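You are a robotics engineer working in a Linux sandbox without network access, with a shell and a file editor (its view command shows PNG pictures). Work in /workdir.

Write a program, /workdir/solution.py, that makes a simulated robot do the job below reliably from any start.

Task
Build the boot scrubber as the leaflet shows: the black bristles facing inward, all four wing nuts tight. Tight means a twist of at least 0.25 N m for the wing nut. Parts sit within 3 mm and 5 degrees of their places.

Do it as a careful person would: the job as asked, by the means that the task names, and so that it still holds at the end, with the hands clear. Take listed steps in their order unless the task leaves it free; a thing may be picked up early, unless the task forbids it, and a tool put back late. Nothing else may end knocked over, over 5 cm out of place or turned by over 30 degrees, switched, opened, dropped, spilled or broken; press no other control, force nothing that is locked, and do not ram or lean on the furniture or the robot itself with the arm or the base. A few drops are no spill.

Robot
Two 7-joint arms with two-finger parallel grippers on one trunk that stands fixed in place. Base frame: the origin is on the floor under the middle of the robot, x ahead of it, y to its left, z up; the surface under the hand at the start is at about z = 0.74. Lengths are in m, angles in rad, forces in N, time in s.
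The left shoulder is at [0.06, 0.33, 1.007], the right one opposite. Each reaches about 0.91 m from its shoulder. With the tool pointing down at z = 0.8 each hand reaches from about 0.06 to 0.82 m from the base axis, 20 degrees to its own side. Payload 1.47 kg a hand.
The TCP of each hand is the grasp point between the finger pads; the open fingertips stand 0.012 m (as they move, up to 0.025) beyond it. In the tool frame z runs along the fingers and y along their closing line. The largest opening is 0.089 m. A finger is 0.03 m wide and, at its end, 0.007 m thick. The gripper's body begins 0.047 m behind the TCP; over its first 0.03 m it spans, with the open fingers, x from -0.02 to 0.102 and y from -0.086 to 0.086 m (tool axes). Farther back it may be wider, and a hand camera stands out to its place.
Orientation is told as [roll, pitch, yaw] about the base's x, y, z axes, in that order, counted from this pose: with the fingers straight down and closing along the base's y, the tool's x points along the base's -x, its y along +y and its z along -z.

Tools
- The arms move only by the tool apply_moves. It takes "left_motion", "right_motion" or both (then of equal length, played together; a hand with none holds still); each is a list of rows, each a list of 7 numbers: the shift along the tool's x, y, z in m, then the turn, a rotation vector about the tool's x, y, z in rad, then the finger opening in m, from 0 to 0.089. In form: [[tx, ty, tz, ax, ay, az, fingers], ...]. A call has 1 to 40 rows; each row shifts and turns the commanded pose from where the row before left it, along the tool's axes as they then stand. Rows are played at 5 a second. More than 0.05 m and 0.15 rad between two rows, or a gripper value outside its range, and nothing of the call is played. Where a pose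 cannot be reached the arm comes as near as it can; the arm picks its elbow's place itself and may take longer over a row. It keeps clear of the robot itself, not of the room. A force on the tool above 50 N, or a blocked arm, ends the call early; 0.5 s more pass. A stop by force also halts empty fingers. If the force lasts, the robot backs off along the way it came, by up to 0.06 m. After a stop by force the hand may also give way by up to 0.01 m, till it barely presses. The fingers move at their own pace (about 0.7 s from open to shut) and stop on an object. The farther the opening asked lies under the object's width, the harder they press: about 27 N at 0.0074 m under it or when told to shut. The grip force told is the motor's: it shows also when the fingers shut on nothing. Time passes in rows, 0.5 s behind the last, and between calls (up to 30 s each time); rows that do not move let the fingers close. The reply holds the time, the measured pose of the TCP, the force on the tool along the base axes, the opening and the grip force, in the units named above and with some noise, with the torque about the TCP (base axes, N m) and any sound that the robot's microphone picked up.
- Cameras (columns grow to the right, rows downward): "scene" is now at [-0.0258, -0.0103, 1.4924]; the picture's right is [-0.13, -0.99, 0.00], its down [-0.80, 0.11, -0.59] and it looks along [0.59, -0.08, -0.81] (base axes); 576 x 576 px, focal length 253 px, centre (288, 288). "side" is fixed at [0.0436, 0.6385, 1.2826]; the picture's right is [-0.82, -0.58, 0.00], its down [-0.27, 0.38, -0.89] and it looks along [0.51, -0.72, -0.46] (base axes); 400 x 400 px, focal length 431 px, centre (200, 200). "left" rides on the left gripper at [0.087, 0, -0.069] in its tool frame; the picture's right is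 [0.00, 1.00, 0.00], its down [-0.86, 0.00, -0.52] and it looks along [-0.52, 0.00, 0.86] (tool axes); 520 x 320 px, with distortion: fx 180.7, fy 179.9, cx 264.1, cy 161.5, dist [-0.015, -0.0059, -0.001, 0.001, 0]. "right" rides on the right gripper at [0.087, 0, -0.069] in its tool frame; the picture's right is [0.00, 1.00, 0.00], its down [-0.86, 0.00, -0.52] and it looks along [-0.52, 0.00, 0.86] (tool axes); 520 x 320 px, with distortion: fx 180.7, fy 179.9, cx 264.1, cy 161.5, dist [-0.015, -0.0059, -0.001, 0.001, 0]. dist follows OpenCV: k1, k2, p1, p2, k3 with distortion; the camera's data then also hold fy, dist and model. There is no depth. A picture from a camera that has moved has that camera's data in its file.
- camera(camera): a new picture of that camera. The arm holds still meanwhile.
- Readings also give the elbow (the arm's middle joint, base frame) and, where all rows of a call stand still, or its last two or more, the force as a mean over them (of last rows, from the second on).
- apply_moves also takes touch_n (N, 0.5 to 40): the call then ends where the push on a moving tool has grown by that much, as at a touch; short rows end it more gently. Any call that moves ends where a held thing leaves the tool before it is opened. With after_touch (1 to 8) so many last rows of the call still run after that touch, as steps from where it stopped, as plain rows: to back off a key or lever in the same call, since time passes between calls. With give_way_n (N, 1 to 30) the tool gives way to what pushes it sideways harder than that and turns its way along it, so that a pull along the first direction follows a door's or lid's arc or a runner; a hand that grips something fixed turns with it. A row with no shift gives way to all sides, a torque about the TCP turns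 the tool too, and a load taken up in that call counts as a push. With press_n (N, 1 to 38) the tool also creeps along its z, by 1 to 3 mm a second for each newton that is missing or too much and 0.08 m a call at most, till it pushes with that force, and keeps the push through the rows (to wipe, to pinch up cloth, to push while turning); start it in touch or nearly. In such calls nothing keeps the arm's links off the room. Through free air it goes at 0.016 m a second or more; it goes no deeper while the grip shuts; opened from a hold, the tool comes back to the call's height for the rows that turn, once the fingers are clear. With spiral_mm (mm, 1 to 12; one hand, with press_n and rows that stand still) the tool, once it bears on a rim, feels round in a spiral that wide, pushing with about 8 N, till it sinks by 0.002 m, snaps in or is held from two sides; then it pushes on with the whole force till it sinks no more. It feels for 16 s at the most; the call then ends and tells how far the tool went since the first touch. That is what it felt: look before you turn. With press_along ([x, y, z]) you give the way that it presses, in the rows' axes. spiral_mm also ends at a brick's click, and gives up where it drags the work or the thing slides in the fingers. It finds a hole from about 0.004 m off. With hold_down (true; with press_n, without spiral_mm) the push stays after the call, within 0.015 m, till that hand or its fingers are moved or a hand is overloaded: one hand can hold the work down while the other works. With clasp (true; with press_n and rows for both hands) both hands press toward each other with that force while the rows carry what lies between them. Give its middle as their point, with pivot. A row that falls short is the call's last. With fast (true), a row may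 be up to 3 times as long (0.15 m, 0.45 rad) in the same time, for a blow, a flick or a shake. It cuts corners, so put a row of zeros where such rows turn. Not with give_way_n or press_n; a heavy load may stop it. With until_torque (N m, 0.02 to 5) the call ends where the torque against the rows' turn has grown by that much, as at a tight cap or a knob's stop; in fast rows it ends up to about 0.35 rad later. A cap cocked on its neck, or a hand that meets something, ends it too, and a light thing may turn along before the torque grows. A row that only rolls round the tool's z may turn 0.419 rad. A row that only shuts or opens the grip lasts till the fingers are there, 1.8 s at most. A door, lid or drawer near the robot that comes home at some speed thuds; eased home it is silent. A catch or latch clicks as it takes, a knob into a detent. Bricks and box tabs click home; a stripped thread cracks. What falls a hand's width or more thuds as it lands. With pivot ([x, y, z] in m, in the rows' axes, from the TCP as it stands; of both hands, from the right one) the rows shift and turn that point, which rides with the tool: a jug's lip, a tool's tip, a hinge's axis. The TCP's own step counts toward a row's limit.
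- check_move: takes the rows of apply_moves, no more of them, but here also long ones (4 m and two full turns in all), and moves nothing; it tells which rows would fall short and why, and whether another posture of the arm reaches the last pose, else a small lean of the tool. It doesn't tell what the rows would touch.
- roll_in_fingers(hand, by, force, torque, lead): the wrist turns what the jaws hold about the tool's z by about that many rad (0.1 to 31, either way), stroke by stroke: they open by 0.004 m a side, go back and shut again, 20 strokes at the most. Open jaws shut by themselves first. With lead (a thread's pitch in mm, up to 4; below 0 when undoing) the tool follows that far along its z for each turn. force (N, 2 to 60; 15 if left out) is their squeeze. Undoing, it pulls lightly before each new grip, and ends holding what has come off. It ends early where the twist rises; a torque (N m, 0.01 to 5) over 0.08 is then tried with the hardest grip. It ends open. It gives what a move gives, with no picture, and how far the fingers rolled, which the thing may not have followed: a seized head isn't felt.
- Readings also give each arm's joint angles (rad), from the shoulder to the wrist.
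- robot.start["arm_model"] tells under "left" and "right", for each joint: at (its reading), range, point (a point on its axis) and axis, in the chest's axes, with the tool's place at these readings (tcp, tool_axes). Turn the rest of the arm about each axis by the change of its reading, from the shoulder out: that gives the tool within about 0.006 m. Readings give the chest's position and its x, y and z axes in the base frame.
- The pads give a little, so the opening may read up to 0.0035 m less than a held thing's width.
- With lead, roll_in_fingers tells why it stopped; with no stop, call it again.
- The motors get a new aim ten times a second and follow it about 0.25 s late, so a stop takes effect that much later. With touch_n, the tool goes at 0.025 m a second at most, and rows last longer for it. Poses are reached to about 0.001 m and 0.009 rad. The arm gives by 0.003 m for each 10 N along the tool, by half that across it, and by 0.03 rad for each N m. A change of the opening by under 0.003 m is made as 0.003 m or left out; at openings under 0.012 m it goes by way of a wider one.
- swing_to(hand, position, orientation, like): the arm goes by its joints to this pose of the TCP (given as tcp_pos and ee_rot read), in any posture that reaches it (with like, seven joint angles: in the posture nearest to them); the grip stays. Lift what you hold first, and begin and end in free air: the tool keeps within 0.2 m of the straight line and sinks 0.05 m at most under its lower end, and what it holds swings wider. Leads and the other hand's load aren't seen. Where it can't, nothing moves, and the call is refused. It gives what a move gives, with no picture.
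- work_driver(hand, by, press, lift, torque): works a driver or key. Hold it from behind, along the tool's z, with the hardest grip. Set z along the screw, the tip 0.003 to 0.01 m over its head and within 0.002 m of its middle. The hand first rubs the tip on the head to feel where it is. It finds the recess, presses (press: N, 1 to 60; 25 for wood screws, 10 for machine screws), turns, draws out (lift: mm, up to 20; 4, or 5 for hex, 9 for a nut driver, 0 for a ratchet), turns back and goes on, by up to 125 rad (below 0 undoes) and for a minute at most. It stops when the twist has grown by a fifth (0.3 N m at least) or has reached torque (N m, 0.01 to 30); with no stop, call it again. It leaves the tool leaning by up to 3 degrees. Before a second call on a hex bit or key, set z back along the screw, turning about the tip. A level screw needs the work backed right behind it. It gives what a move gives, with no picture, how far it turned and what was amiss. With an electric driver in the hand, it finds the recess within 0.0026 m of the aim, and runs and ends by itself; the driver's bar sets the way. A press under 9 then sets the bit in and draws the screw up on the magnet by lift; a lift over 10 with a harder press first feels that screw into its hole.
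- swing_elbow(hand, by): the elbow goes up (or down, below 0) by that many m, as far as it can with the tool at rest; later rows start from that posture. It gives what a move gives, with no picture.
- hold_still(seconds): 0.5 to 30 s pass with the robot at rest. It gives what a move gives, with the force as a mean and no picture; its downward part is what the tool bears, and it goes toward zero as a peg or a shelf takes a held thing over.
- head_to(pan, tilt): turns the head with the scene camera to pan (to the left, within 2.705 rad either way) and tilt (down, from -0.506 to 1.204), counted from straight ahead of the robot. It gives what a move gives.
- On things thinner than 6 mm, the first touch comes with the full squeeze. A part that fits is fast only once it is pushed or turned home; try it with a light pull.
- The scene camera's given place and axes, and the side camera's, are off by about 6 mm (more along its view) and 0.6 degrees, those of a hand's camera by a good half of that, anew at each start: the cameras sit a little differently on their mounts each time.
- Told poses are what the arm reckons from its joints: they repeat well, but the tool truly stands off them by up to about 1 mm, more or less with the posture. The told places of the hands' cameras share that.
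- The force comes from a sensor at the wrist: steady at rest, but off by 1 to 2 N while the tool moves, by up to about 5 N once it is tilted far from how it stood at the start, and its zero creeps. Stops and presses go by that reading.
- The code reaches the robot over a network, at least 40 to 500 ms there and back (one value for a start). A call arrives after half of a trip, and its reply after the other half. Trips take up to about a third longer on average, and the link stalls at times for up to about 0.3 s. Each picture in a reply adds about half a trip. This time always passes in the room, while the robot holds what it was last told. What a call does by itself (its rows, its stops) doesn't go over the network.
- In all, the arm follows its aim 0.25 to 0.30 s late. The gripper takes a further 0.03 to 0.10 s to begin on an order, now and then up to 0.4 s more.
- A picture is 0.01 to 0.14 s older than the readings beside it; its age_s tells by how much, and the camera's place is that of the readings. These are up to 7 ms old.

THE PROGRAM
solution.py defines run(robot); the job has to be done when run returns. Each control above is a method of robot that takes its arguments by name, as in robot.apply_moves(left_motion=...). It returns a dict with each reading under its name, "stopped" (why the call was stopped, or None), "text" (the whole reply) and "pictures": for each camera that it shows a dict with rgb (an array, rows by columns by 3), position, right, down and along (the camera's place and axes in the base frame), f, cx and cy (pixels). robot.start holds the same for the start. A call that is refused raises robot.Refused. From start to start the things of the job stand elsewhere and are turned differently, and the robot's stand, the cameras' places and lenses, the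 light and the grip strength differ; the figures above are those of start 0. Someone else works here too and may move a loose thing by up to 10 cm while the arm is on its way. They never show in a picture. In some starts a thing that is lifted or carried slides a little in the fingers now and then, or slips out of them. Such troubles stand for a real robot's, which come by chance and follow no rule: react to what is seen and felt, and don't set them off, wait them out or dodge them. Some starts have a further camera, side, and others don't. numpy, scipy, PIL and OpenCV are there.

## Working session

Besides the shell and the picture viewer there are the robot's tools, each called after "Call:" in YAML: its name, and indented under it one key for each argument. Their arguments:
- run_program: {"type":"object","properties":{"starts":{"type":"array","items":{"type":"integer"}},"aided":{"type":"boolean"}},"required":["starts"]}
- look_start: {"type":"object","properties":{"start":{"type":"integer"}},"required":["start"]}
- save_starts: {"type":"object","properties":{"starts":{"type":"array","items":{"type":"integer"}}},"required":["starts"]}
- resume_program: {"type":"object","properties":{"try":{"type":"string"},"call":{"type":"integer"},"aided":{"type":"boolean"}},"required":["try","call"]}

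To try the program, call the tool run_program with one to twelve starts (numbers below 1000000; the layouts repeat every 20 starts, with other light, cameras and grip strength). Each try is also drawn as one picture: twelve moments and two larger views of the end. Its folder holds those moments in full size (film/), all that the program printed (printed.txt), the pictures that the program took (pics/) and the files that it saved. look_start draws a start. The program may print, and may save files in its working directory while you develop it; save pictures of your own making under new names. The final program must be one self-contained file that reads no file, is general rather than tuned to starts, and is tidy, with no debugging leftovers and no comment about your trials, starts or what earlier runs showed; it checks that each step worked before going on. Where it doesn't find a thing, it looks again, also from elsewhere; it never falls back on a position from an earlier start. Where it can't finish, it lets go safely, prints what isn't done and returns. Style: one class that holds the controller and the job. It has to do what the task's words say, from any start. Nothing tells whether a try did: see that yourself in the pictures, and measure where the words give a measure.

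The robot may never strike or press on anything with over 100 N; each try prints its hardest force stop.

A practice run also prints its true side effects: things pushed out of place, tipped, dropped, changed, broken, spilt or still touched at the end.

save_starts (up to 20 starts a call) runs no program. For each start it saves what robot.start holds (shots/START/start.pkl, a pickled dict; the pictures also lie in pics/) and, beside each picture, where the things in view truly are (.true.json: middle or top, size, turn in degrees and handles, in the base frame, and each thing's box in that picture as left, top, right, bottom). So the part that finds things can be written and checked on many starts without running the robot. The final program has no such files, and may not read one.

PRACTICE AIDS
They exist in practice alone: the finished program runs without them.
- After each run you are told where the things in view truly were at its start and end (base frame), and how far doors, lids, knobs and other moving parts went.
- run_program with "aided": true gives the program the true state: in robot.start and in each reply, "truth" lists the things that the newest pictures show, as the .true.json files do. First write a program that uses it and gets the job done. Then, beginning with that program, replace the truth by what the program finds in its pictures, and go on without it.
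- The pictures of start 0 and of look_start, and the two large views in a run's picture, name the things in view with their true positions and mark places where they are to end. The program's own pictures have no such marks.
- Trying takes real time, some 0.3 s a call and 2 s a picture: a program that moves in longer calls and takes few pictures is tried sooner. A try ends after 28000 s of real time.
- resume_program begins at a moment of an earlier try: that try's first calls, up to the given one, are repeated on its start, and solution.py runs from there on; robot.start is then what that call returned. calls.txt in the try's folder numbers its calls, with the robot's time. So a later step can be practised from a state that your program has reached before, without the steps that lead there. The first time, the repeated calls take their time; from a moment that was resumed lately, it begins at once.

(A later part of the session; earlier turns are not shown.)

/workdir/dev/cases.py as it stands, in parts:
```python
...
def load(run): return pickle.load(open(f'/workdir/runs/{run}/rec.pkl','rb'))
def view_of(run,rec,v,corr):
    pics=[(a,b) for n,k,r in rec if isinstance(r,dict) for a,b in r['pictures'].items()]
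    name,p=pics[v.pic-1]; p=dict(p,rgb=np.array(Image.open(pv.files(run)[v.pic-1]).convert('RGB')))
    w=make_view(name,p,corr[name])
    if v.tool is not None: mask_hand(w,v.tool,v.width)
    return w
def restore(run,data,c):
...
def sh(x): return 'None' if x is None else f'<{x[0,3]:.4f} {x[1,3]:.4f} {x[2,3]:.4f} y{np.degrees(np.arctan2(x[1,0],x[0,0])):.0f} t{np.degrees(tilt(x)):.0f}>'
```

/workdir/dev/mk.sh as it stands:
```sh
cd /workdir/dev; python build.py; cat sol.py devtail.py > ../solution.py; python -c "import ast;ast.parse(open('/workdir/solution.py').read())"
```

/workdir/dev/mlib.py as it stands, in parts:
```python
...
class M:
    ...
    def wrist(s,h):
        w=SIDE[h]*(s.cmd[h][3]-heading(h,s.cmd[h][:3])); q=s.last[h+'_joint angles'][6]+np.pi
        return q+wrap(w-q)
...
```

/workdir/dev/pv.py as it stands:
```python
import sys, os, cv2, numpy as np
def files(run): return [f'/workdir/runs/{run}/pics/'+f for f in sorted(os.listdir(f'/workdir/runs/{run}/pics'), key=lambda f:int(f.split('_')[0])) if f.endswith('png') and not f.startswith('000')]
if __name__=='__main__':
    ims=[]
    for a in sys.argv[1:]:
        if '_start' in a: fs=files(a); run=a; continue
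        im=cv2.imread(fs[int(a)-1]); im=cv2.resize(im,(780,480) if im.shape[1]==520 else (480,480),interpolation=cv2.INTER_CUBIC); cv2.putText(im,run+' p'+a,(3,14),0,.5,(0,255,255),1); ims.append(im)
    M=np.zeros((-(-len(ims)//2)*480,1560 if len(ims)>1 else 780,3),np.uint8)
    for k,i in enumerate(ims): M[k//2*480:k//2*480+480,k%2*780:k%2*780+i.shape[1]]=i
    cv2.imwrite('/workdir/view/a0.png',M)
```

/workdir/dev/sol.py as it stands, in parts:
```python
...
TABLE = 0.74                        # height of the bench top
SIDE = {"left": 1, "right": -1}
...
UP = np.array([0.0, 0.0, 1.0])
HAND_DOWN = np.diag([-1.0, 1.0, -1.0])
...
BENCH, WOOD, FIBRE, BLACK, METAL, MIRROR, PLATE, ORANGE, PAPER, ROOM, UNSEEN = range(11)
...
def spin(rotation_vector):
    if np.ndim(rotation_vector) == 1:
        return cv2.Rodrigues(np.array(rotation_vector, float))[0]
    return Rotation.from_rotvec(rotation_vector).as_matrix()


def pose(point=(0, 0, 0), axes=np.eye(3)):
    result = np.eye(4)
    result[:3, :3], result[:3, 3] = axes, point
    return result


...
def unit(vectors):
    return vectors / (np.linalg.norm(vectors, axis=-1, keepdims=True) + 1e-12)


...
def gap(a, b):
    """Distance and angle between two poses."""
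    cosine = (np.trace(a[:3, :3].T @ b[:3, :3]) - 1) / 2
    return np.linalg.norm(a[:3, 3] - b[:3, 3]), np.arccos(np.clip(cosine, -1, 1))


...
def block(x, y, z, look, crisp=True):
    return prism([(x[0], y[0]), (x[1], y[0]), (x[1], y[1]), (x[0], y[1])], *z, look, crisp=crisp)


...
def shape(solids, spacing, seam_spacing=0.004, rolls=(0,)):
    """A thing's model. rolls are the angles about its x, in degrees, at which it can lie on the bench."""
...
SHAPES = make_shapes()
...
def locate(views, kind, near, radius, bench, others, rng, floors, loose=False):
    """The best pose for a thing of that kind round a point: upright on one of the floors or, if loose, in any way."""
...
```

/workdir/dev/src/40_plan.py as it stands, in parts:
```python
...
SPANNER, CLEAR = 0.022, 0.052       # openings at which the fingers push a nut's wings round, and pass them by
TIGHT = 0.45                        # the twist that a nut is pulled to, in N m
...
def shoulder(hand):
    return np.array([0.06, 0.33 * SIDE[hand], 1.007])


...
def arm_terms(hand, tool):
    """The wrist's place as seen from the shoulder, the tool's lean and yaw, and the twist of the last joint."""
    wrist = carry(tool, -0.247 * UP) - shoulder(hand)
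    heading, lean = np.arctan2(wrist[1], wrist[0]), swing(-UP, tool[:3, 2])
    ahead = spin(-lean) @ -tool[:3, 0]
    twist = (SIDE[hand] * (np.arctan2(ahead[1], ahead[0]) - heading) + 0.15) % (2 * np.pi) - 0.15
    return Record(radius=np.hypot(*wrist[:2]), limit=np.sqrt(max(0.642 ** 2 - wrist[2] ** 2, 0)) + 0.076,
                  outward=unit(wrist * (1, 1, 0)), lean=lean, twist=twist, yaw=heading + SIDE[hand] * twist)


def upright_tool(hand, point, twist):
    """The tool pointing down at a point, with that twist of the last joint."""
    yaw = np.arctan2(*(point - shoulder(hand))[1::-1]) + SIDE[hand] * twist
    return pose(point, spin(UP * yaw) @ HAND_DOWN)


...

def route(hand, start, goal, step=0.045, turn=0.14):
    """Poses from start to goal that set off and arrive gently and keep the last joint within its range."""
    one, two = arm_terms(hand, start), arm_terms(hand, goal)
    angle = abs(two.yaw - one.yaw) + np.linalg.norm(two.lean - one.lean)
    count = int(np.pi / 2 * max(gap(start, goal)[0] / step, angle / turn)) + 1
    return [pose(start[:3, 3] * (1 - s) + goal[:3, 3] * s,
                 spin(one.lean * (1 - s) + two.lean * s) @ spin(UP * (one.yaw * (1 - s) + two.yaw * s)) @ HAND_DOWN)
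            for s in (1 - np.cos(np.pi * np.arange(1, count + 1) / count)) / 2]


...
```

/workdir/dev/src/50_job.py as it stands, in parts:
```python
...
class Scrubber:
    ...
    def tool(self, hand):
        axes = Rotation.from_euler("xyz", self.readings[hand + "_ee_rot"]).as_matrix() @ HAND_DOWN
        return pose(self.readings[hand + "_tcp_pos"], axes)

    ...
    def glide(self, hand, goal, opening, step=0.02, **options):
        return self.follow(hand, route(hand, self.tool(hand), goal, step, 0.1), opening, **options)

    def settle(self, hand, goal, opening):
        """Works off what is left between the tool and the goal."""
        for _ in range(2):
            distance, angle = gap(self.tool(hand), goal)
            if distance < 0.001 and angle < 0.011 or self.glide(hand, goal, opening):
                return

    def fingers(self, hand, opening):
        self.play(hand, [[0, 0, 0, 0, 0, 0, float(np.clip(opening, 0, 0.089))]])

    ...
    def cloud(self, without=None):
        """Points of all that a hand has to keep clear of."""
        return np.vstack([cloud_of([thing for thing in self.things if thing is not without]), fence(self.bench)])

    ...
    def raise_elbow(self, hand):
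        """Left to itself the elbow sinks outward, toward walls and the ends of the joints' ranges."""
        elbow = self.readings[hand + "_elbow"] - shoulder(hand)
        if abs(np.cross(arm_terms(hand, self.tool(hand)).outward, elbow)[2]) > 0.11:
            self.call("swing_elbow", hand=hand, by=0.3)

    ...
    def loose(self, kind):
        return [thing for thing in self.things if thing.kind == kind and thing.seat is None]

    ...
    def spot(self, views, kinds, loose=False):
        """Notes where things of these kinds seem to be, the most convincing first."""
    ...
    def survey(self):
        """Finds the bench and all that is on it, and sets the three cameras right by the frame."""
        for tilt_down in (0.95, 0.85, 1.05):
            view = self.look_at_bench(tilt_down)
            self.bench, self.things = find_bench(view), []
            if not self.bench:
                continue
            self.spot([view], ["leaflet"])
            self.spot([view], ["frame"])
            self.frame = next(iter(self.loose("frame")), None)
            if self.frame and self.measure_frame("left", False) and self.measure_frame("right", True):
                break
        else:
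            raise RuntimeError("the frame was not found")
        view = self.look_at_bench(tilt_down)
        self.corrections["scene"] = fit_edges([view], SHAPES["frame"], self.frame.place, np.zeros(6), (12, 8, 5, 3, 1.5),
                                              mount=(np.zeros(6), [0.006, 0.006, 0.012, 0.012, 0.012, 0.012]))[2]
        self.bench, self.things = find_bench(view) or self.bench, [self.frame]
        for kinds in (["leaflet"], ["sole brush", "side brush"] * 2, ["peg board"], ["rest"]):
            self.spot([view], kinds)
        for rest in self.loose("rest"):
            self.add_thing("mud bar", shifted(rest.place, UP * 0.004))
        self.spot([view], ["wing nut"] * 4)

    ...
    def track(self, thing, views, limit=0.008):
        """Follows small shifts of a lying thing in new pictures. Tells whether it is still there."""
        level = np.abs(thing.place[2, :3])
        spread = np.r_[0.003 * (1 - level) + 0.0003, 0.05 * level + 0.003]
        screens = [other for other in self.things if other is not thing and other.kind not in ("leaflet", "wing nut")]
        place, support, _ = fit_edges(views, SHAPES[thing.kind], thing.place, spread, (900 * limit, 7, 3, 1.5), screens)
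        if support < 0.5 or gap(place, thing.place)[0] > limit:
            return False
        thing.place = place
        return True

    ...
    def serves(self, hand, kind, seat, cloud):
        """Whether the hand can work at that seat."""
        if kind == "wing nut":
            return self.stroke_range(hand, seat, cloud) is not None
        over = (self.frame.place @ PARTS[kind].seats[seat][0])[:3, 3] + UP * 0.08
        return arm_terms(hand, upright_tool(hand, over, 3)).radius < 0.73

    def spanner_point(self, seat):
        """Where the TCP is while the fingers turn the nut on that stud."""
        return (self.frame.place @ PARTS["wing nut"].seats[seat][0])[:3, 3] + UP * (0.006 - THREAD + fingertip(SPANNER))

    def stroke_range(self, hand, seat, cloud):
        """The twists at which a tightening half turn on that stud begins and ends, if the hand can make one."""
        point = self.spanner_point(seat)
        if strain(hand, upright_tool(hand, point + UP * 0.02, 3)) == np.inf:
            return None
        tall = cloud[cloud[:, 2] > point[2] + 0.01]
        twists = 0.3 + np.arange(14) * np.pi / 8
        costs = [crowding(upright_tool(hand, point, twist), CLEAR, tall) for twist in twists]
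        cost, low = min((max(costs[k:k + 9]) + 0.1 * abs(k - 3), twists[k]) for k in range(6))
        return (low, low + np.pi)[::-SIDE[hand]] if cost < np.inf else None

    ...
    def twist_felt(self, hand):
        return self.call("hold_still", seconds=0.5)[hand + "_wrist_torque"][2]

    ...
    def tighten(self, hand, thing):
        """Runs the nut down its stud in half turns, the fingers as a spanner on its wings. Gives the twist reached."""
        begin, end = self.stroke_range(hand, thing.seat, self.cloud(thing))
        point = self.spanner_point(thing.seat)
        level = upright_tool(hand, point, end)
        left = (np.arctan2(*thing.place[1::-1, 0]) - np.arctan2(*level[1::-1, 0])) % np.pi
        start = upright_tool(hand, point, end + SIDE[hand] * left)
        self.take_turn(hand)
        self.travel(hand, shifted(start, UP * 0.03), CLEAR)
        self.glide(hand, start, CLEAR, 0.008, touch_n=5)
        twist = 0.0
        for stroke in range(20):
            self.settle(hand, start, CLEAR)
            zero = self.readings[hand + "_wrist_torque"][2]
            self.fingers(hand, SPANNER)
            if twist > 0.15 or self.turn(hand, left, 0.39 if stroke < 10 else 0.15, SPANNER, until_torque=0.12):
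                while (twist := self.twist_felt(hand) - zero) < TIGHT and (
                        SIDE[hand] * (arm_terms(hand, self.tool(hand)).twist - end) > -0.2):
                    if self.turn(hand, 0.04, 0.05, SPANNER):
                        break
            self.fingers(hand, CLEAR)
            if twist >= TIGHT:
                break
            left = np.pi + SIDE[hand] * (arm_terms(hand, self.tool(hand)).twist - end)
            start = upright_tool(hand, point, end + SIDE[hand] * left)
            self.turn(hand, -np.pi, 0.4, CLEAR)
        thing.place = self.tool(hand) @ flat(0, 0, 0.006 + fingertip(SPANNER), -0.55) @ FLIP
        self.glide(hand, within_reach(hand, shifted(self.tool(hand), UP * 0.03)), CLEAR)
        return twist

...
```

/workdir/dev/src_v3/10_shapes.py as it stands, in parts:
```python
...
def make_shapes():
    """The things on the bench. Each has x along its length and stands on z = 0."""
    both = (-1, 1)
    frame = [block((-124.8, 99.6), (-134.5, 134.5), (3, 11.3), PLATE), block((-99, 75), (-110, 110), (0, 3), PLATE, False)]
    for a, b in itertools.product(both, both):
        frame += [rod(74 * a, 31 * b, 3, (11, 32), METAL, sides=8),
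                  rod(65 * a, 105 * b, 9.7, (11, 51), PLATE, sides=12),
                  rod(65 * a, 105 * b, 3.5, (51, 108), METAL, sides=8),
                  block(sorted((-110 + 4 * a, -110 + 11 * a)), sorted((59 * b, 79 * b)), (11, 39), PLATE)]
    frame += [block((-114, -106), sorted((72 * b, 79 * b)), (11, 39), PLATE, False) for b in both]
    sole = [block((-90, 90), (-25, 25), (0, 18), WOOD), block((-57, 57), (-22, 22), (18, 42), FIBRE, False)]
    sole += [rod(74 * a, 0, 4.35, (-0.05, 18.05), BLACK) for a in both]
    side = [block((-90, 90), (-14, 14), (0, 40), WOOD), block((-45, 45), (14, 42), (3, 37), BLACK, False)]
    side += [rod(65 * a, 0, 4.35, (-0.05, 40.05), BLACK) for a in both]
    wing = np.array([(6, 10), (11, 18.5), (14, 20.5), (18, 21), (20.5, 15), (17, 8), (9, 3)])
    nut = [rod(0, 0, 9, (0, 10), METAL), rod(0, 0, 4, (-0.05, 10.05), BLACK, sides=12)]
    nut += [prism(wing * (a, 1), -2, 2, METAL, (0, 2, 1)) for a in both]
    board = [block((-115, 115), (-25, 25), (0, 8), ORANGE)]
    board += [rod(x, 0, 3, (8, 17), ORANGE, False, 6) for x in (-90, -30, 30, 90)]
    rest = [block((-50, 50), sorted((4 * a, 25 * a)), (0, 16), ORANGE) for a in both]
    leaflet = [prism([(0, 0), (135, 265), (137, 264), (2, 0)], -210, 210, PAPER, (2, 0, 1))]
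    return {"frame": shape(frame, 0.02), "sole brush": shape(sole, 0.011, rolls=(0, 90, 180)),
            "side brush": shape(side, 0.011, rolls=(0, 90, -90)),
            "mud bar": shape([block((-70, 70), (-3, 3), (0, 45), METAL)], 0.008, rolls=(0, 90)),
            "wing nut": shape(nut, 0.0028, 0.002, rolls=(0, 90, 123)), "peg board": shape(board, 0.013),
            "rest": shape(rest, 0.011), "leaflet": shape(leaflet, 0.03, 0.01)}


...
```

```bash
cd /workdir; cat dev/cases.py; cat dev/t_sc.py; ls runs | tr '\n' ' '; for r in runs/01[2-7]*; do echo $r; grep -h "mud bar" $r/log.txt | grep "inspect =\|track =\|measure_hold =" | head -3 | sed 's/.*\(inspect\|track\|measure_hold\) = \([A-Za-z]*\).*mud bar<[^y]*y\([-0-9.]*\).*ERR\(\[[^]]*\]\).*/   \1 \2 yaw \3 \4/' | tr '\n' ' '; echo; done | paste - - | cut -c6-200
```

```text
import pickle,sys,copy,numpy as np
sys.path.insert(0,'/workdir/dev')
import sol
from sol import *
from PIL import Image
import pv
np.set_printoptions(precision=4,suppress=True,linewidth=200)
class Fake:
    Refused=type('R',(Exception,),{})
    def __init__(s,st): s.start=st
    def check_move(s,**k): return {'text':''}
def load(run): return pickle.load(open(f'/workdir/runs/{run}/rec.pkl','rb'))
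def view_of(run,rec,v,corr):
    pics=[(a,b) for n,k,r in rec if isinstance(r,dict) for a,b in r['pictures'].items()]
    name,p=pics[v.pic-1]; p=dict(p,rgb=np.array(Image.open(pv.files(run)[v.pic-1]).convert('RGB')))
    w=make_view(name,p,corr[name])
    if v.tool is not None: mask_hand(w,v.tool,v.width)
    return w
def restore(run,data,c):
    st,rec,_=data; job=Scrubber(Fake(st)); job.readings=dict(c['read']); job.things=copy.deepcopy(c['things']); job.bench=c['bench']; job.corrections=c['corr']
    job.frame=next(t for t in job.things if t.kind=='frame'); job.frame_sure=True
    def fix(x):
        if isinstance(x,Record) and hasattr(x,'pic'): return view_of(run,rec,x,c['corr'])
        if isinstance(x,Record) and hasattr(x,'kind'): return next((t for t in job.things if t.kind==x.kind and np.allclose(t.place,x.place)),x)
        if isinstance(x,list): return [fix(i) for i in x]
        return x
    return job,fix(c['args'])
def sh(x): return 'None' if x is None else f'<{x[0,3]:.4f} {x[1,3]:.4f} {x[2,3]:.4f} y{np.degrees(np.arctan2(x[1,0],x[0,0])):.0f} t{np.degrees(tilt(x)):.0f}>'
from cases import *
import glob,os,sys
runs=[os.path.basename(r) for p in ('012','013','014','015') for r in sorted(glob.glob(f'/workdir/runs/{p}_start*'))]
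def reach(p): return min(np.hypot(p[0]-0.06,p[1]-0.33*s) for s in (1,-1))
out=[]
for run in runs:
    try: data=load(run)
    except Exception as e: continue
    st,rec,cs=data
    c=next((c for c in cs if c['name'] not in('measure_frame',)),None)
    if c is None: continue
    job,_=restore(run,data,c)
    pics=[(a,b,r) for n,k,r in rec if isinstance(r,dict) for a,b in r['pictures'].items()]
    k=[i for i,p in enumerate(pics) if p[0]=='scene'][1]
    tr=[o for o in pics[k][2].get('truth',[]) if o['name'].startswith('wing nut')]
    if not tr: print(run,'no truth'); continue
    view=view_of(run,rec,Record(pic=k+1,tool=None),c['corr'])
    job.things=[t for t in job.things if t.kind!='wing nut']
    out.append((run,job,view,tr,pics[k][2]))
pickle.dump([(r,j.things,j.bench,v,t,{q:w for q,w in rd.items() if q not in('pictures',)}) for r,j,v,t,rd in out],open('/tmp/sc.pkl','wb'))
print(len(out))
002_start1 003_start0 004_start0 005_start0 006_start10 006_start11 006_start15 006_start4 006_start6 006_start9 007_start20 007_start21 007_start22 007_start23 007_start25 007_start27 007_start28 007_start32 007_start33 007_start34 007_start36 007_start37 008_start2 008_start4 009_start1 009_start12 009_start13 009_start14 009_start16 009_start2 009_start3 009_start4 009_start5 009_start8 010_start0 010_start2 010_start3 010_start5 011_start0 011_start17 011_start2 011_start3 011_start5 011_start7 011_start8 012_start0 012_start12 012_start17 012_start2 012_start3 012_start5 012_start7 012_start8 013_start10 013_start11 013_start15 013_start4 013_start6 013_start9 014_start40 014_start43 014_start45 014_start48 015_start41 015_start44 015_start46 015_start49 015_start50 015_start51 015_start53 015_start54 015_start55 015_start56 015_start58 015_start59 016_start10 017_start41 017_start46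 017_start50 017_start51 017_start55 017_start58 012_start0	   inspect True yaw 79.2 [-0.   0.8 -1.9]    track True yaw 79.2 [ 0.7  1.1 -1.8]    measure_hold True yaw 79.3 [-0.   0.3 -1.1] 
012_start12	   inspect True yaw -97.8 [-0.7 -0.  -0.9]    track True yaw -98.1 [-0.2 -0.1 -0.7]    measure_hold True yaw -98.2 [-0.3  0.4  3.3] 
012_start17	
012_start2	   inspect True yaw 82.7 [-0.3  1.3 -0.7]    track True yaw 82.9 [-0.2  1.3 -1. ]    measure_hold True yaw 82.5 [  2.6  16.3 -21.4] 
012_start3	
012_start5	   inspect True yaw 81.4 [-0.6  0.5  0.4]    track True yaw 81.6 [-0.4  0.8  0.2]    measure_hold True yaw 81.7 [-0.5  1.1 -1.5] 
012_start7	   inspect True yaw 95.1 [ 1.1 -0.3  0.7]    track True yaw 94.8 [ 0.6 -0.5  0.5]    measure_hold True yaw 94.9 [ 0.3 -1.6 -0.5] 
012_start8	
013_start10	
013_start11	
013_start15	
013_start4	
013_start6	
013_start9	
014_start40	   inspect True yaw 79.2 [-0.8 -0.3 -2. ]    track True yaw 79.5 [ 0.4 -0.2 -1.9]    measure_hold True yaw 79.6 [-0.   0.7 -9.3] 
014_start43	   inspect True yaw -99.1 [ 0.3  0.1 -1.9]    track True yaw -99.0 [-0.3  0.3 -2.1]    measure_hold True yaw -98.7 [-0.9 -0.1 -0.8] 
014_start45	   inspect True yaw -98.6 [-0.4  0.2 -0.4]    track True yaw -98.8 [ 0.5  0.7 -0.6]    measure_hold True yaw -98.6 [ 0.8  0.2 -0.6] 
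014_start48	   inspect True yaw -80.6 [-0.3  0.6 -0.6]    track True yaw -80.1 [ 0.3 -0.5 -0.7]    measure_hold True yaw -80.1 [  0.   -1.  -21.3] 
015_start41	   inspect True yaw -89.3 [-0.4  0.2 -0.8]    track True yaw -89.8 [-0.2 -0.5 -0.9]    measure_hold True yaw -89.5 [ 0.2 -0.2 -2.1] 
015_start44	   inspect True yaw 93.1 [ 0.8 -0.3 -1.8]    track True yaw 93.1 [ 0.7 -0.4 -1.8]    measure_hold True yaw 93.2 [ 0.  -0.3 -2.3] 
015_start46	   inspect True yaw -93.9 [ 0.1  0.2 -0.8]    track True yaw -93.7 [ 0.4  0.8 -0.8]    measure_hold True yaw -93.6 [-0.7  0.6 -0.2] 
015_start49	   inspect True yaw -95.7 [-0.  -0.3 -0.1]    track True yaw -95.6 [ 0.5 -0.4 -0.3]    measure_hold True yaw -95.5 [ 0.1 -0.4 -0.5] 
015_start50	   inspect True yaw 91.1 [ 0.5  0.1 -1.5]    track True yaw 91.2 [ 1.  -0.4 -1.6]    measure_hold True yaw 91.1 [ 0.4  0.1 -2.1] 
015_start51	   inspect True yaw 107.8 [ 0.2  0.4 -0.7]    track True yaw 107.8 [ 0.4  0.3 -0.6]    measure_hold True yaw 107.5 [-0.5  0.1 -0.2] 
015_start53	   inspect True yaw -95.0 [-0.3 -0.  -1.9]    track True yaw -94.5 [-0.3  0.8 -1.9]    measure_hold True yaw -94.3 [-1.   0.7 -1.9] 
015_start54	   inspect True yaw -94.1 [-0.5 -0.1  0. ]    track True yaw -93.4 [-0.6  0.4 -0. ]    measure_hold True yaw -93.5 [0.1 1.  0.3] 
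015_start55	   inspect True yaw -102.6 [-0.4 -0.2  0.2]    track True yaw -102.7 [-0.4  0.1  0.2]    measure_hold True yaw -102.6 [-0.   0.2 -1. ] 
015_start56	   inspect True yaw -94.2 [ 1.   0.4 -0.9]    track True yaw -94.0 [ 1.4  0.6 -0.9]    measure_hold True yaw -94.2 [ 0.4  0.1 -1.3] 
015_start58	
015_start59	   inspect True yaw 96.5 [0.2 0.3 0.7]    track True yaw 96.7 [-0.2  0.4  0.5]    measure_hold True yaw 96.4 [ 0.1  0.7 -0.1] 
016_start10	
017_start41	   inspect True yaw 90.6 [-0.7  0.1 -1.9]    track True yaw 90.9 [ 0.   0.3 -1.9]    measure_hold True yaw 90.7 [-0.   0.3 -2.1] 
017_start46	   inspect True yaw -94.1 [ 0.3  0.2 -1. ]    track True yaw -93.9 [ 0.8 -0.7 -1.1]    measure_hold True yaw -93.7 [ 0.6 -1.3 -2. ] 
017_start50	   inspect True yaw 91.1 [ 0.3 -0.5 -1.6]    track True yaw 91.3 [-0.1  0.1 -1.5]    measure_hold True yaw 91.2 [-0.2  0.6 -2.3] 
017_start51	   inspect True yaw 107.8 [ 0.3  0.2 -0.7]    track True yaw 107.3 [ 0.6  0.8 -0.6]    measure_hold True yaw 107.9 [-0.2  0.8 -0.7] 
017_start55	   inspect True yaw 77.3 [-0.6 -0.6 -0.7]    track True yaw 77.4 [-0.8 -0.2 -0.7]    measure_hold True yaw 77.6 [-0.9 -0.  -1.5] 
017_start58	   inspect True yaw 76.4 [ 0.  -0.3 -0.6]    track True yaw 76.6 [-0.4 -3.2 -0.7]    measure_hold True yaw 76.3 [-1.3 -3.2 -0.8] 
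```

```bash
cd /workdir/dev; cat > t_rest.py <<'EOF'
from cases import *
import glob,os,sys,json
runs=[os.path.basename(r) for p in ('012','013','014','015','017') for r in sorted(glob.glob(f'/workdir/runs/{p}_start*'))]
out=[]
for run in runs:
    try: data=load(run)
    except Exception as e: continue
    st,rec,cs=data
    c=next((c for c in cs if c['name'] not in('measure_frame',)),None)
    if c is None: continue
    job,_=restore(run,data,c)
    pics=[(a,b,r) for n,k,r in rec if isinstance(r,dict) for a,b in r['pictures'].items()]
    k=[i for i,p in enumerate(pics) if p[0]=='scene'][1]
    tr=pics[k][2].get('truth',[])
    if not tr: print(run,'no truth'); continue
    view=view_of(run,rec,Record(pic=k+1,tool=None),c['corr'])
    out.append((run,job.things,job.bench,view,tr))
pickle.dump(out,open('/tmp/sc3.pkl','wb'))
print(len(out)); print([o['name'] for o in out[0][4]])
EOF
python t_rest.py
cat > t_rest2.py <<'EOF'
from cases import *
rng=np.random.default_rng(0)
for run,things,bench,view,tr in pickle.load(open('/tmp/sc3.pkl','rb')):
    bar=[o for o in tr if o['name']=='mud bar']
    base=[t for t in things if t.kind not in('rest','mud bar','wing nut','peg board')]
    s=run
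    for kind in ('peg board','rest'):
        f=locate([view],kind,np.array([0.55,0,TABLE+0.02]),0.9,bench,base,rng,[TABLE])
        s+=f'  {kind} q{f.quality:.2f} {sh(f.place)}'
        if kind=='peg board': base.append(Record(kind=kind,place=f.place))
    if bar: s+=f' err {np.linalg.norm(f.place[:2,3]-bar[0]["centre"][:2])*1e3:.0f}'
    print(s)
EOF
python t_rest2.py
```

```text
36
['scrubber frame', 'sole brush', 'side brush', 'sole brush', 'side brush', 'mud bar', 'wing nut', 'wing nut', 'wing nut', 'wing nut', 'peg board', 'slotted rest']
012_start0  peg board q2.94 <0.4002 -0.3097 0.7400 y-88 t0>  rest q1.07 <0.3922 0.2162 0.7400 y79 t0> err 2
012_start12  peg board q2.56 <0.2942 -0.3334 0.7400 y98 t0>  rest q1.23 <0.3649 0.1565 0.7400 y-96 t0> err 4
012_start17  peg board q2.85 <0.3997 -0.2091 0.7400 y-87 t0>  rest q1.42 <0.4013 0.2966 0.7400 y-69 t0> err 3
012_start2  peg board q2.83 <0.3655 -0.2181 0.7400 y-91 t0>  rest q1.05 <0.3851 0.4025 0.7400 y81 t0> err 4
012_start3  peg board q2.67 <0.3001 -0.2563 0.7400 y90 t0>  rest q0.96 <0.2842 0.3205 0.7400 y-99 t0> err 2
012_start5  peg board q2.93 <0.3009 -0.2599 0.7400 y91 t0>  rest q1.14 <0.2858 0.3278 0.7400 y78 t0> err 1
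012_start7  peg board q2.67 <0.4517 -0.2607 0.7400 y90 t0>  rest q0.97 <0.4302 0.2487 0.7400 y-85 t0> err 1
012_start8  peg board q2.61 <0.2958 -0.2868 0.7400 y-75 t0>  rest q1.23 <0.2955 0.2854 0.7400 y-81 t0> err 1
013_start10  peg board q2.77 <0.3055 -0.2034 0.7400 y-88 t0>  rest q1.30 <0.3001 0.4453 0.7400 y90 t0> err 5
013_start11  peg board q2.84 <0.4467 -0.2056 0.7400 y88 t0>  rest q0.73 <0.4678 0.2651 0.7400 y109 t0> err 1
013_start15  peg board q2.84 <0.4075 -0.2052 0.7400 y86 t0>  rest q0.89 <0.3920 0.3243 0.7400 y-101 t0> err 1
013_start4  peg board q2.87 <0.3028 -0.2764 0.7400 y-91 t0>  rest q1.43 <0.2867 0.2776 0.7400 y88 t0> err 1
013_start6  peg board q2.74 <0.4401 -0.2657 0.7400 y-79 t0>  rest q0.91 <0.4487 0.3140 0.7400 y-92 t0> err 3
013_start9  peg board q2.89 <0.3484 -0.2575 0.7400 y-90 t0>  rest q1.35 <0.3482 0.2984 0.7400 y-90 t0> err 5
014_start40  peg board q2.98 <0.4120 -0.3053 0.7400 y-90 t0>  rest q1.48 <0.4076 0.2169 0.7400 y81 t0> err 16
014_start43  peg board q2.32 <0.2988 -0.2478 0.7400 y91 t0>  rest q0.83 <0.2832 0.3299 0.7400 y-110 t0> err 9
014_start45  peg board q2.67 <0.2978 -0.2560 0.7400 y92 t0>  rest q0.61 <0.2893 0.3286 0.7400 y-100 t0> err 4
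014_start48  peg board q2.85 <0.2953 -0.2863 0.7400 y-74 t0>  rest q1.17 <0.2945 0.2859 0.7400 y104 t0> err 2
015_start41  peg board q2.83 <0.3507 -0.3573 0.7400 y-89 t0>  rest q0.92 <0.3226 0.1878 0.7400 y-90 t0> err 1
015_start44  peg board q2.56 <0.3047 -0.2767 0.7400 y90 t0>  rest q1.45 <0.2850 0.2768 0.7400 y90 t0> err 2
015_start46  peg board q2.62 <0.4395 -0.2694 0.7400 y-79 t0>  rest q0.95 <0.4495 0.3125 0.7400 y-91 t0> err 3
015_start49  peg board q2.76 <0.3495 -0.2561 0.7400 y-90 t0>  rest q1.33 <0.3487 0.2959 0.7400 y-94 t0> err 2
015_start50  peg board q2.68 <0.3050 -0.2031 0.7400 y96 t0>  rest q1.43 <0.3039 0.4445 0.7400 y93 t0> err 2
015_start51  peg board q2.75 <0.4460 -0.2039 0.7400 y-92 t0>  rest q0.80 <0.4657 0.2648 0.7400 y108 t0> err 1
015_start53  peg board q2.52 <0.3520 -0.2053 0.7400 y-90 t0>  rest q1.35 <0.3375 0.3400 0.7400 y91 t0> err 5
015_start54  peg board q2.64 <0.2994 -0.3558 0.7400 y91 t0>  rest q1.09 <0.2783 0.2170 0.7400 y90 t0> err 3
015_start55  peg board q2.86 <0.4084 -0.2060 0.7400 y85 t0>  rest q0.76 <0.3938 0.3274 0.7400 y-102 t0> err 2
015_start56  peg board q2.62 <0.3678 -0.2751 0.7400 y-89 t0>  rest q1.46 <0.3261 0.3142 0.7400 y-95 t0> err 1
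015_start58  peg board q2.68 <0.4515 -0.2568 0.7400 y90 t0>  rest q0.33 <0.4397 0.2668 0.7400 y-101 t0> err 3
015_start59  peg board q2.65 <0.3502 -0.3066 0.7400 y-89 t0>  rest q1.04 <0.3869 0.2879 0.7400 y97 t0> err 2
017_start41  peg board q2.90 <0.3510 -0.3574 0.7400 y-89 t0>  rest q0.99 <0.3222 0.1872 0.7400 y88 t0> err 0
017_start46  peg board q2.72 <0.4378 -0.2673 0.7400 y-80 t0>  rest q0.93 <0.4481 0.3168 0.7400 y-91 t0> err 5
017_start50  peg board q2.70 <0.3048 -0.2030 0.7400 y-89 t0>  rest q1.33 <0.3038 0.4423 0.7400 y91 t0> err 1
017_start51  peg board q2.69 <0.4470 -0.2066 0.7400 y89 t0>  rest q0.97 <0.4654 0.2667 0.7400 y106 t0> err 2
017_start55  peg board q2.88 <0.4079 -0.2050 0.7400 y85 t0>  rest q0.82 <0.3939 0.3266 0.7400 y77 t0> err 2
017_start58  peg board q2.77 <0.4504 -0.2567 0.7400 y90 t0>  rest q0.51 <0.4387 0.2696 0.7400 y-102 t0> err 2
```

```bash
cd /workdir/dev; cat > t_rest2.py <<'EOF'
from cases import *
rng=np.random.default_rng(0)
SHAPES['full']=shape(SHAPES['rest'].solids+[block((-70, 70), (-3, 3), (4, 49), METAL)],0.009)
for run,things,bench,view,tr in pickle.load(open('/tmp/sc3.pkl','rb')):
    bar=[o for o in tr if o['name']=='mud bar']
    base=[t for t in things if t.kind not in('rest','mud bar','wing nut')]
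    s=run
    for kind in ('rest','full','mud bar'):
        f=locate([view],kind,np.array([0.55,0,TABLE+0.02]),0.9,bench,base,rng,[TABLE+0.004*(kind=='mud bar')])
        s+=f'  {kind} q{f.quality:.2f} e{np.linalg.norm(f.place[:2,3]-bar[0]["centre"][:2])*1e3:.0f} y{np.degrees(np.arctan2(f.place[1,0],f.place[0,0]))%180:.0f}'
    print(s, 'true',bar[0].get('turn',bar[0].get('yaw')))
EOF
python t_rest2.py
```

```text
012_start0  rest q1.08 e2 y80  full q1.75 e1 y80  mud bar q1.39 e5 y79 true -101.0
012_start12  rest q1.25 e2 y84  full q2.03 e2 y83  mud bar q1.86 e3 y83 true -98.0
012_start17  rest q1.45 e2 y110  full q2.02 e2 y113  mud bar q1.22 e5 y115 true -68.0
012_start2  rest q1.02 e4 y81  full q2.27 e3 y82  mud bar q2.18 e2 y83 true -97.0
012_start3  rest q0.96 e2 y81  full q1.74 e4 y81  mud bar q2.09 e4 y81 true -99.0
012_start5  rest q1.14 e2 y78  full q1.78 e1 y82  mud bar q1.98 e2 y82 true -99.0
012_start7  rest q1.04 e1 y90  full q2.03 e2 y96  mud bar q1.70 e5 y95 true -85.0
012_start8  rest q1.23 e1 y99  full q2.05 e3 y102  mud bar q1.74 e4 y101 true -80.0
013_start10  rest q1.26 e4 y90  full q2.14 e3 y92  mud bar q2.27 e7 y90 true -89.0
013_start11  rest q0.74 e1 y109  full q1.52 e3 y108  mud bar q1.46 e4 y106 true -72.0
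013_start15  rest q0.88 e1 y79  full q1.83 e1 y76  mud bar q1.88 e3 y78 true -102.0
013_start4  rest q1.40 e1 y88  full q2.11 e0 y91  mud bar q2.27 e4 y94 true -87.0
013_start6  rest q0.90 e3 y87  full q1.96 e3 y87  mud bar q1.95 e6 y85 true -94.0
013_start9  rest q1.35 e4 y90  full q1.90 e4 y81  mud bar q1.88 e6 y83 true -96.0
014_start40  rest q1.55 e16 y79  full q2.02 e18 y78  mud bar q1.92 e22 y80 true -101.0
014_start43  rest q0.78 e9 y71  full q1.44 e3 y81  mud bar q2.02 e3 y81 true -99.0
014_start45  rest q0.60 e4 y80  full q1.04 e4 y81  mud bar q1.47 e3 y81 true -99.0
014_start48  rest q1.20 e3 y104  full q2.10 e1 y101  mud bar q1.87 e1 y102 true -80.0
015_start41  rest q0.92 e1 y90  full q1.87 e3 y90  mud bar q1.65 e4 y93 true -89.0
015_start44  rest q1.45 e2 y90  full q1.87 e2 y92  mud bar q1.92 e4 y94 true -87.0
015_start46  rest q0.90 e5 y86  full q1.99 e2 y88  mud bar q1.98 e5 y84 true -94.0
015_start49  rest q1.34 e2 y85  full q2.01 e1 y83  mud bar q1.72 e3 y86 true -96.0
015_start50  rest q1.45 e2 y93  full q2.44 e4 y91  mud bar q2.40 e6 y90 true -89.0
015_start51  rest q0.83 e1 y108  full q1.54 e2 y108  mud bar q1.01 e2 y107 true -72.0
015_start53  rest q1.39 e5 y91  full q2.15 e3 y87  mud bar q1.98 e3 y86 true -95.0
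015_start54  rest q1.06 e2 y86  full q1.82 e2 y85  mud bar q1.94 e2 y84 true -94.0
015_start55  rest q0.78 e3 y78  full q1.84 e5 y76  mud bar q2.09 e4 y77 true -103.0
015_start56  rest q1.48 e2 y84  full q2.08 e2 y84  mud bar q1.83 e8 y88 true -94.0
015_start58  rest q0.37 e2 y77  full q1.42 e5 y75  mud bar q1.54 e5 y75 true -103.0
015_start59  rest q1.02 e1 y96  full q1.91 e1 y96  mud bar q2.07 e3 y96 true -83.0
017_start41  rest q0.96 e1 y90  full q1.91 e1 y90  mud bar q1.55 e3 y93 true -89.0
017_start46  rest q0.94 e5 y89  full q1.97 e4 y88  mud bar q1.73 e4 y86 true -94.0
017_start50  rest q1.33 e1 y91  full q2.24 e2 y92  mud bar q2.29 e1 y91 true -89.0
017_start51  rest q1.04 e2 y106  full q1.51 e1 y108  mud bar q0.95 e4 y106 true -72.0
017_start55  rest q0.80 e2 y81  full q1.96 e2 y77  mud bar q2.13 e4 y76 true -103.0
017_start58  rest q0.52 e2 y78  full q1.54 e3 y75  mud bar q1.52 e4 y76 true -103.0
```

```bash
cd /workdir/dev; cat > t_mv.py <<'EOF'
import pickle,glob,os,numpy as np
from types import SimpleNamespace as Record
for r in sorted(glob.glob('/workdir/runs/0*_start*')):
    try: st,rec=pickle.load(open(r+'/rec.pkl','rb'))[:2]
    except Exception as e: continue
    last={}; out=[]
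    for i,(n,k,rep) in enumerate(rec):
        if not isinstance(rep,dict): continue
        for o in rep.get('truth') or []:
            if o['name'] in('peg board','slotted rest','scrubber frame') or 'hand' in o['name'] or 'leaf' in o['name']:
                c=np.array(o['centre'])
                if o['name'] in last and np.linalg.norm(c-last[o['name']])>0.004: out.append(f"{o['name']}@{i} {np.linalg.norm(c-last[o['name']])*1e3:.0f}")
                last[o['name']]=c
    if out: print(os.path.basename(r),out)
EOF
python t_mv.py
```

```text
012_start12 ['peg board@725 6']
015_start44 ['peg board@557 4']
017_start58 ['slotted rest@705 24', 'slotted rest@706 12', 'slotted rest@899 5', 'slotted rest@955 9', 'slotted rest@956 15', 'slotted rest@957 28']
```

```bash
cd /workdir/dev; cp -r src src_v4; cat > ed.py <<'EOF'
def sub(path, old, new, n=1):
    p='/workdir/dev/src/'+path; s=open(p).read()
    assert s.count(old)==n, (s.count(old), old)
    open(p,'w').write(s.replace(old,new))
EOF
cat > e1.py <<'EOF'
from ed import sub
sub('10_shapes.py','''    leaflet = [prism''','''    bar = [block((-70, 70), (-3, 3), (0, 45), METAL)]
    stocked = rest + [block((-70, 70), (-3, 3), (4, 49), METAL)]
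    leaflet = [prism''')
sub('10_shapes.py','''shape([block((-70, 70), (-3, 3), (0, 45), METAL)], 0.008, rolls=(0, 90)),''','''shape(bar, 0.008, rolls=(0, 90)),''')
sub('10_shapes.py','''"rest": shape(rest, 0.011), "leaflet"''','''"rest": shape(rest, 0.011), "rest with bar": shape(stocked, 0.009), "leaflet"''')
sub('50_job.py','''["peg board"], ["rest"]):
            self.spot([view], kinds)
        for rest in self.loose("rest"):
''','''["peg board"], ["rest with bar"]):
            self.spot([view], kinds)
        for rest in self.loose("rest with bar"):
            rest.kind = "rest"
''')
sub('40_plan.py','''def route(hand, start, goal, step=0.045, turn=0.14):
    """Poses from start to goal that set off and arrive gently and keep the last joint within its range."""
    one, two = arm_terms(hand, start), arm_terms(hand, goal)
    angle = abs(two.yaw - one.yaw) + np.linalg.norm(two.lean - one.lean)
    count = int(np.pi / 2 * max(gap(start, goal)[0] / step, angle / turn)) + 1
    return [pose(start[:3, 3] * (1 - s) + goal[:3, 3] * s,
                 spin(one.lean * (1 - s) + two.lean * s) @ spin(UP * (one.yaw * (1 - s) + two.yaw * s)) @ HAND_DOWN)
            for s in (1 - np.cos(np.pi * np.arange(1, count + 1) / count)) / 2]
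''','''def eased(steps):
    """Shares of a way that set off and arrive gently, none more than 1 / steps beyond the one before."""
    count = int(np.pi / 2 * steps) + 1
    return (1 - np.cos(np.pi * np.arange(1, count + 1) / count)) / 2


def line(start, goal, step):
    """Poses on the shortest way from start to goal."""
    shift, turn = goal[:3, 3] - start[:3, 3], Rotation.from_matrix(goal[:3, :3] @ start[:3, :3].T).as_rotvec()
    return [pose(start[:3, 3] + s * shift, spin(s * turn) @ start[:3, :3])
            for s in eased(np.divide(gap(start, goal), (step, 0.1)).max())]


def route(hand, start, goal, step, turn):
    """Poses from start to goal that keep the last joint within its range."""
    one, two = arm_terms(hand, start), arm_terms(hand, goal)
    angle = abs(two.yaw - one.yaw) + np.linalg.norm(two.lean - one.lean)
    return [pose(start[:3, 3] * (1 - s) + goal[:3, 3] * s,
                 spin(one.lean * (1 - s) + two.lean * s) @ spin(UP * (one.yaw * (1 - s) + two.yaw * s)) @ HAND_DOWN)
            for s in eased(max(gap(start, goal)[0] / step, angle / turn))]
''')
sub('50_job.py','route(hand, self.tool(hand), goal, step, 0.1)','line(self.tool(hand), goal, step)')
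sub('50_job.py','''        elbow = self.readings[hand + "_elbow"] - shoulder(hand)
        if abs(np.cross(arm_terms(hand, self.tool(hand)).outward, elbow)[2]) > 0.11:
''','''        elbow, wrist = self.readings[hand + "_elbow"] - shoulder(hand), arm_terms(hand, self.tool(hand)).wrist
        if abs(unit(np.cross(wrist, elbow))[2]) > 0.4:
''')
sub('40_plan.py','return Record(radius=np.hypot(*wrist[:2]), limit','return Record(wrist=wrist, radius=np.hypot(*wrist[:2]), limit')
sub('50_job.py','''        spread = np.r_[0.003 * (1 - level) + 0.0003, 0.05 * level + 0.003]
''','''        spread = np.r_[0.003 * (1 - level) + 0.0003, 0.05 * level + 0.003]
        if thing.kind == "mud bar":     # its ends hardly show from above
            spread[0] = 0.0002
''')
sub('50_job.py','''        twist = 0.0
        for stroke in range(20):
            self.settle(hand, start, CLEAR)
            zero = self.readings[hand + "_wrist_torque"][2]
            self.fingers(hand, SPANNER)
            if twist > 0.15 or self.turn(hand, left, 0.39 if stroke < 10 else 0.15, SPANNER, until_torque=0.12):
                while (twist := self.twist_felt(hand) - zero) < TIGHT and (
                        SIDE[hand] * (arm_terms(hand, self.tool(hand)).twist - end) > -0.2):
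                    if self.turn(hand, 0.04, 0.05, SPANNER):
                        break
            self.fingers(hand, CLEAR)
            if twist >= TIGHT:
                break
            left = np.pi + SIDE[hand] * (arm_terms(hand, self.tool(hand)).twist - end)
            start = upright_tool(hand, point, end + SIDE[hand] * left)
            self.turn(hand, -np.pi, 0.4, CLEAR)
''','''        twist = 0.0
        for stroke in range(20):
            self.settle(hand, upright_tool(hand, point, end + SIDE[hand] * to_go()), CLEAR)
            zero = self.readings[hand + "_wrist_torque"][2]
            self.fingers(hand, SPANNER)
            if twist > 0.15 or self.turn(hand, to_go(), 0.39 if stroke < 10 else 0.15, SPANNER, until_torque=0.12):
                for _ in range(30):
                    twist = self.twist_felt(hand) - zero
                    if twist >= TIGHT or to_go() < -0.2:
                        break
                    self.turn(hand, 0.04, 0.05, SPANNER)
            self.fingers(hand, CLEAR)
            if twist >= TIGHT:
                break
            if to_go() < 0.1:
                self.turn(hand, -np.pi, 0.4, CLEAR)
''')
sub('50_job.py','''        point = self.spanner_point(thing.seat)
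        level = upright_tool(hand, point, end)
''','''        point = self.spanner_point(thing.seat)

        def to_go():
            return SIDE[hand] * (arm_terms(hand, self.tool(hand)).twist - end)

        level = upright_tool(hand, point, end)
''')
EOF
python e1.py; grep -n "begin, end" -A22 src/50_job.py | head -50
```

```text
702:        begin, end = self.stroke_range(hand, thing.seat, self.cloud(thing))
703-        point = self.spanner_point(thing.seat)
704-
705-        def to_go():
706-            return SIDE[hand] * (arm_terms(hand, self.tool(hand)).twist - end)
707-
708-        level = upright_tool(hand, point, end)
709-        left = (np.arctan2(*thing.place[1::-1, 0]) - np.arctan2(*level[1::-1, 0])) % np.pi
710-        start = upright_tool(hand, point, end + SIDE[hand] * left)
711-        self.take_turn(hand)
712-        self.travel(hand, shifted(start, UP * 0.03), CLEAR)
713-        self.glide(hand, start, CLEAR, 0.008, touch_n=5)
714-        twist = 0.0
715-        for stroke in range(20):
716-            self.settle(hand, upright_tool(hand, point, end + SIDE[hand] * to_go()), CLEAR)
717-            zero = self.readings[hand + "_wrist_torque"][2]
718-            self.fingers(hand, SPANNER)
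719-            if twist > 0.15 or self.turn(hand, to_go(), 0.39 if stroke < 10 else 0.15, SPANNER, until_torque=0.12):
720-                for _ in range(30):
721-                    twist = self.twist_felt(hand) - zero
722-                    if twist >= TIGHT or to_go() < -0.2:
723-                        break
724-                    self.turn(hand, 0.04, 0.05, SPANNER)
```

```bash
cd /workdir/dev; cat > e2.py <<'EOF'
from ed import sub
sub('50_job.py','begin, end = self.stroke_range(hand, thing.seat, self.cloud(thing))','end = self.stroke_end(hand, thing.seat, self.cloud(thing))')
sub('50_job.py','return self.stroke_range(hand, seat, cloud) is not None','return self.stroke_end(hand, seat, cloud) is not None')
sub('50_job.py','''    def stroke_range(self, hand, seat, cloud):
        """The twists at which a tightening half turn on that stud begins and ends, if the hand can make one."""''','''    def stroke_end(self, hand, seat, cloud):
        """The wrist's twist at the end of a tightening half turn on that stud, if the hand can make one."""''')
sub('50_job.py','return (low, low + np.pi)[::-SIDE[hand]] if cost < np.inf else None','return low + np.pi * (hand == "right") if cost < np.inf else None')
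EOF
python e2.py; python - <<'EOF'
import numpy as np
for h,s in (('left',1),('right',-1)): print(h,(1,2)[::-s][1])
EOF
sh mk.sh; python -c "import sol"; grep -c "" ../solution.py
```

```text
left 1
right 2
1712
```

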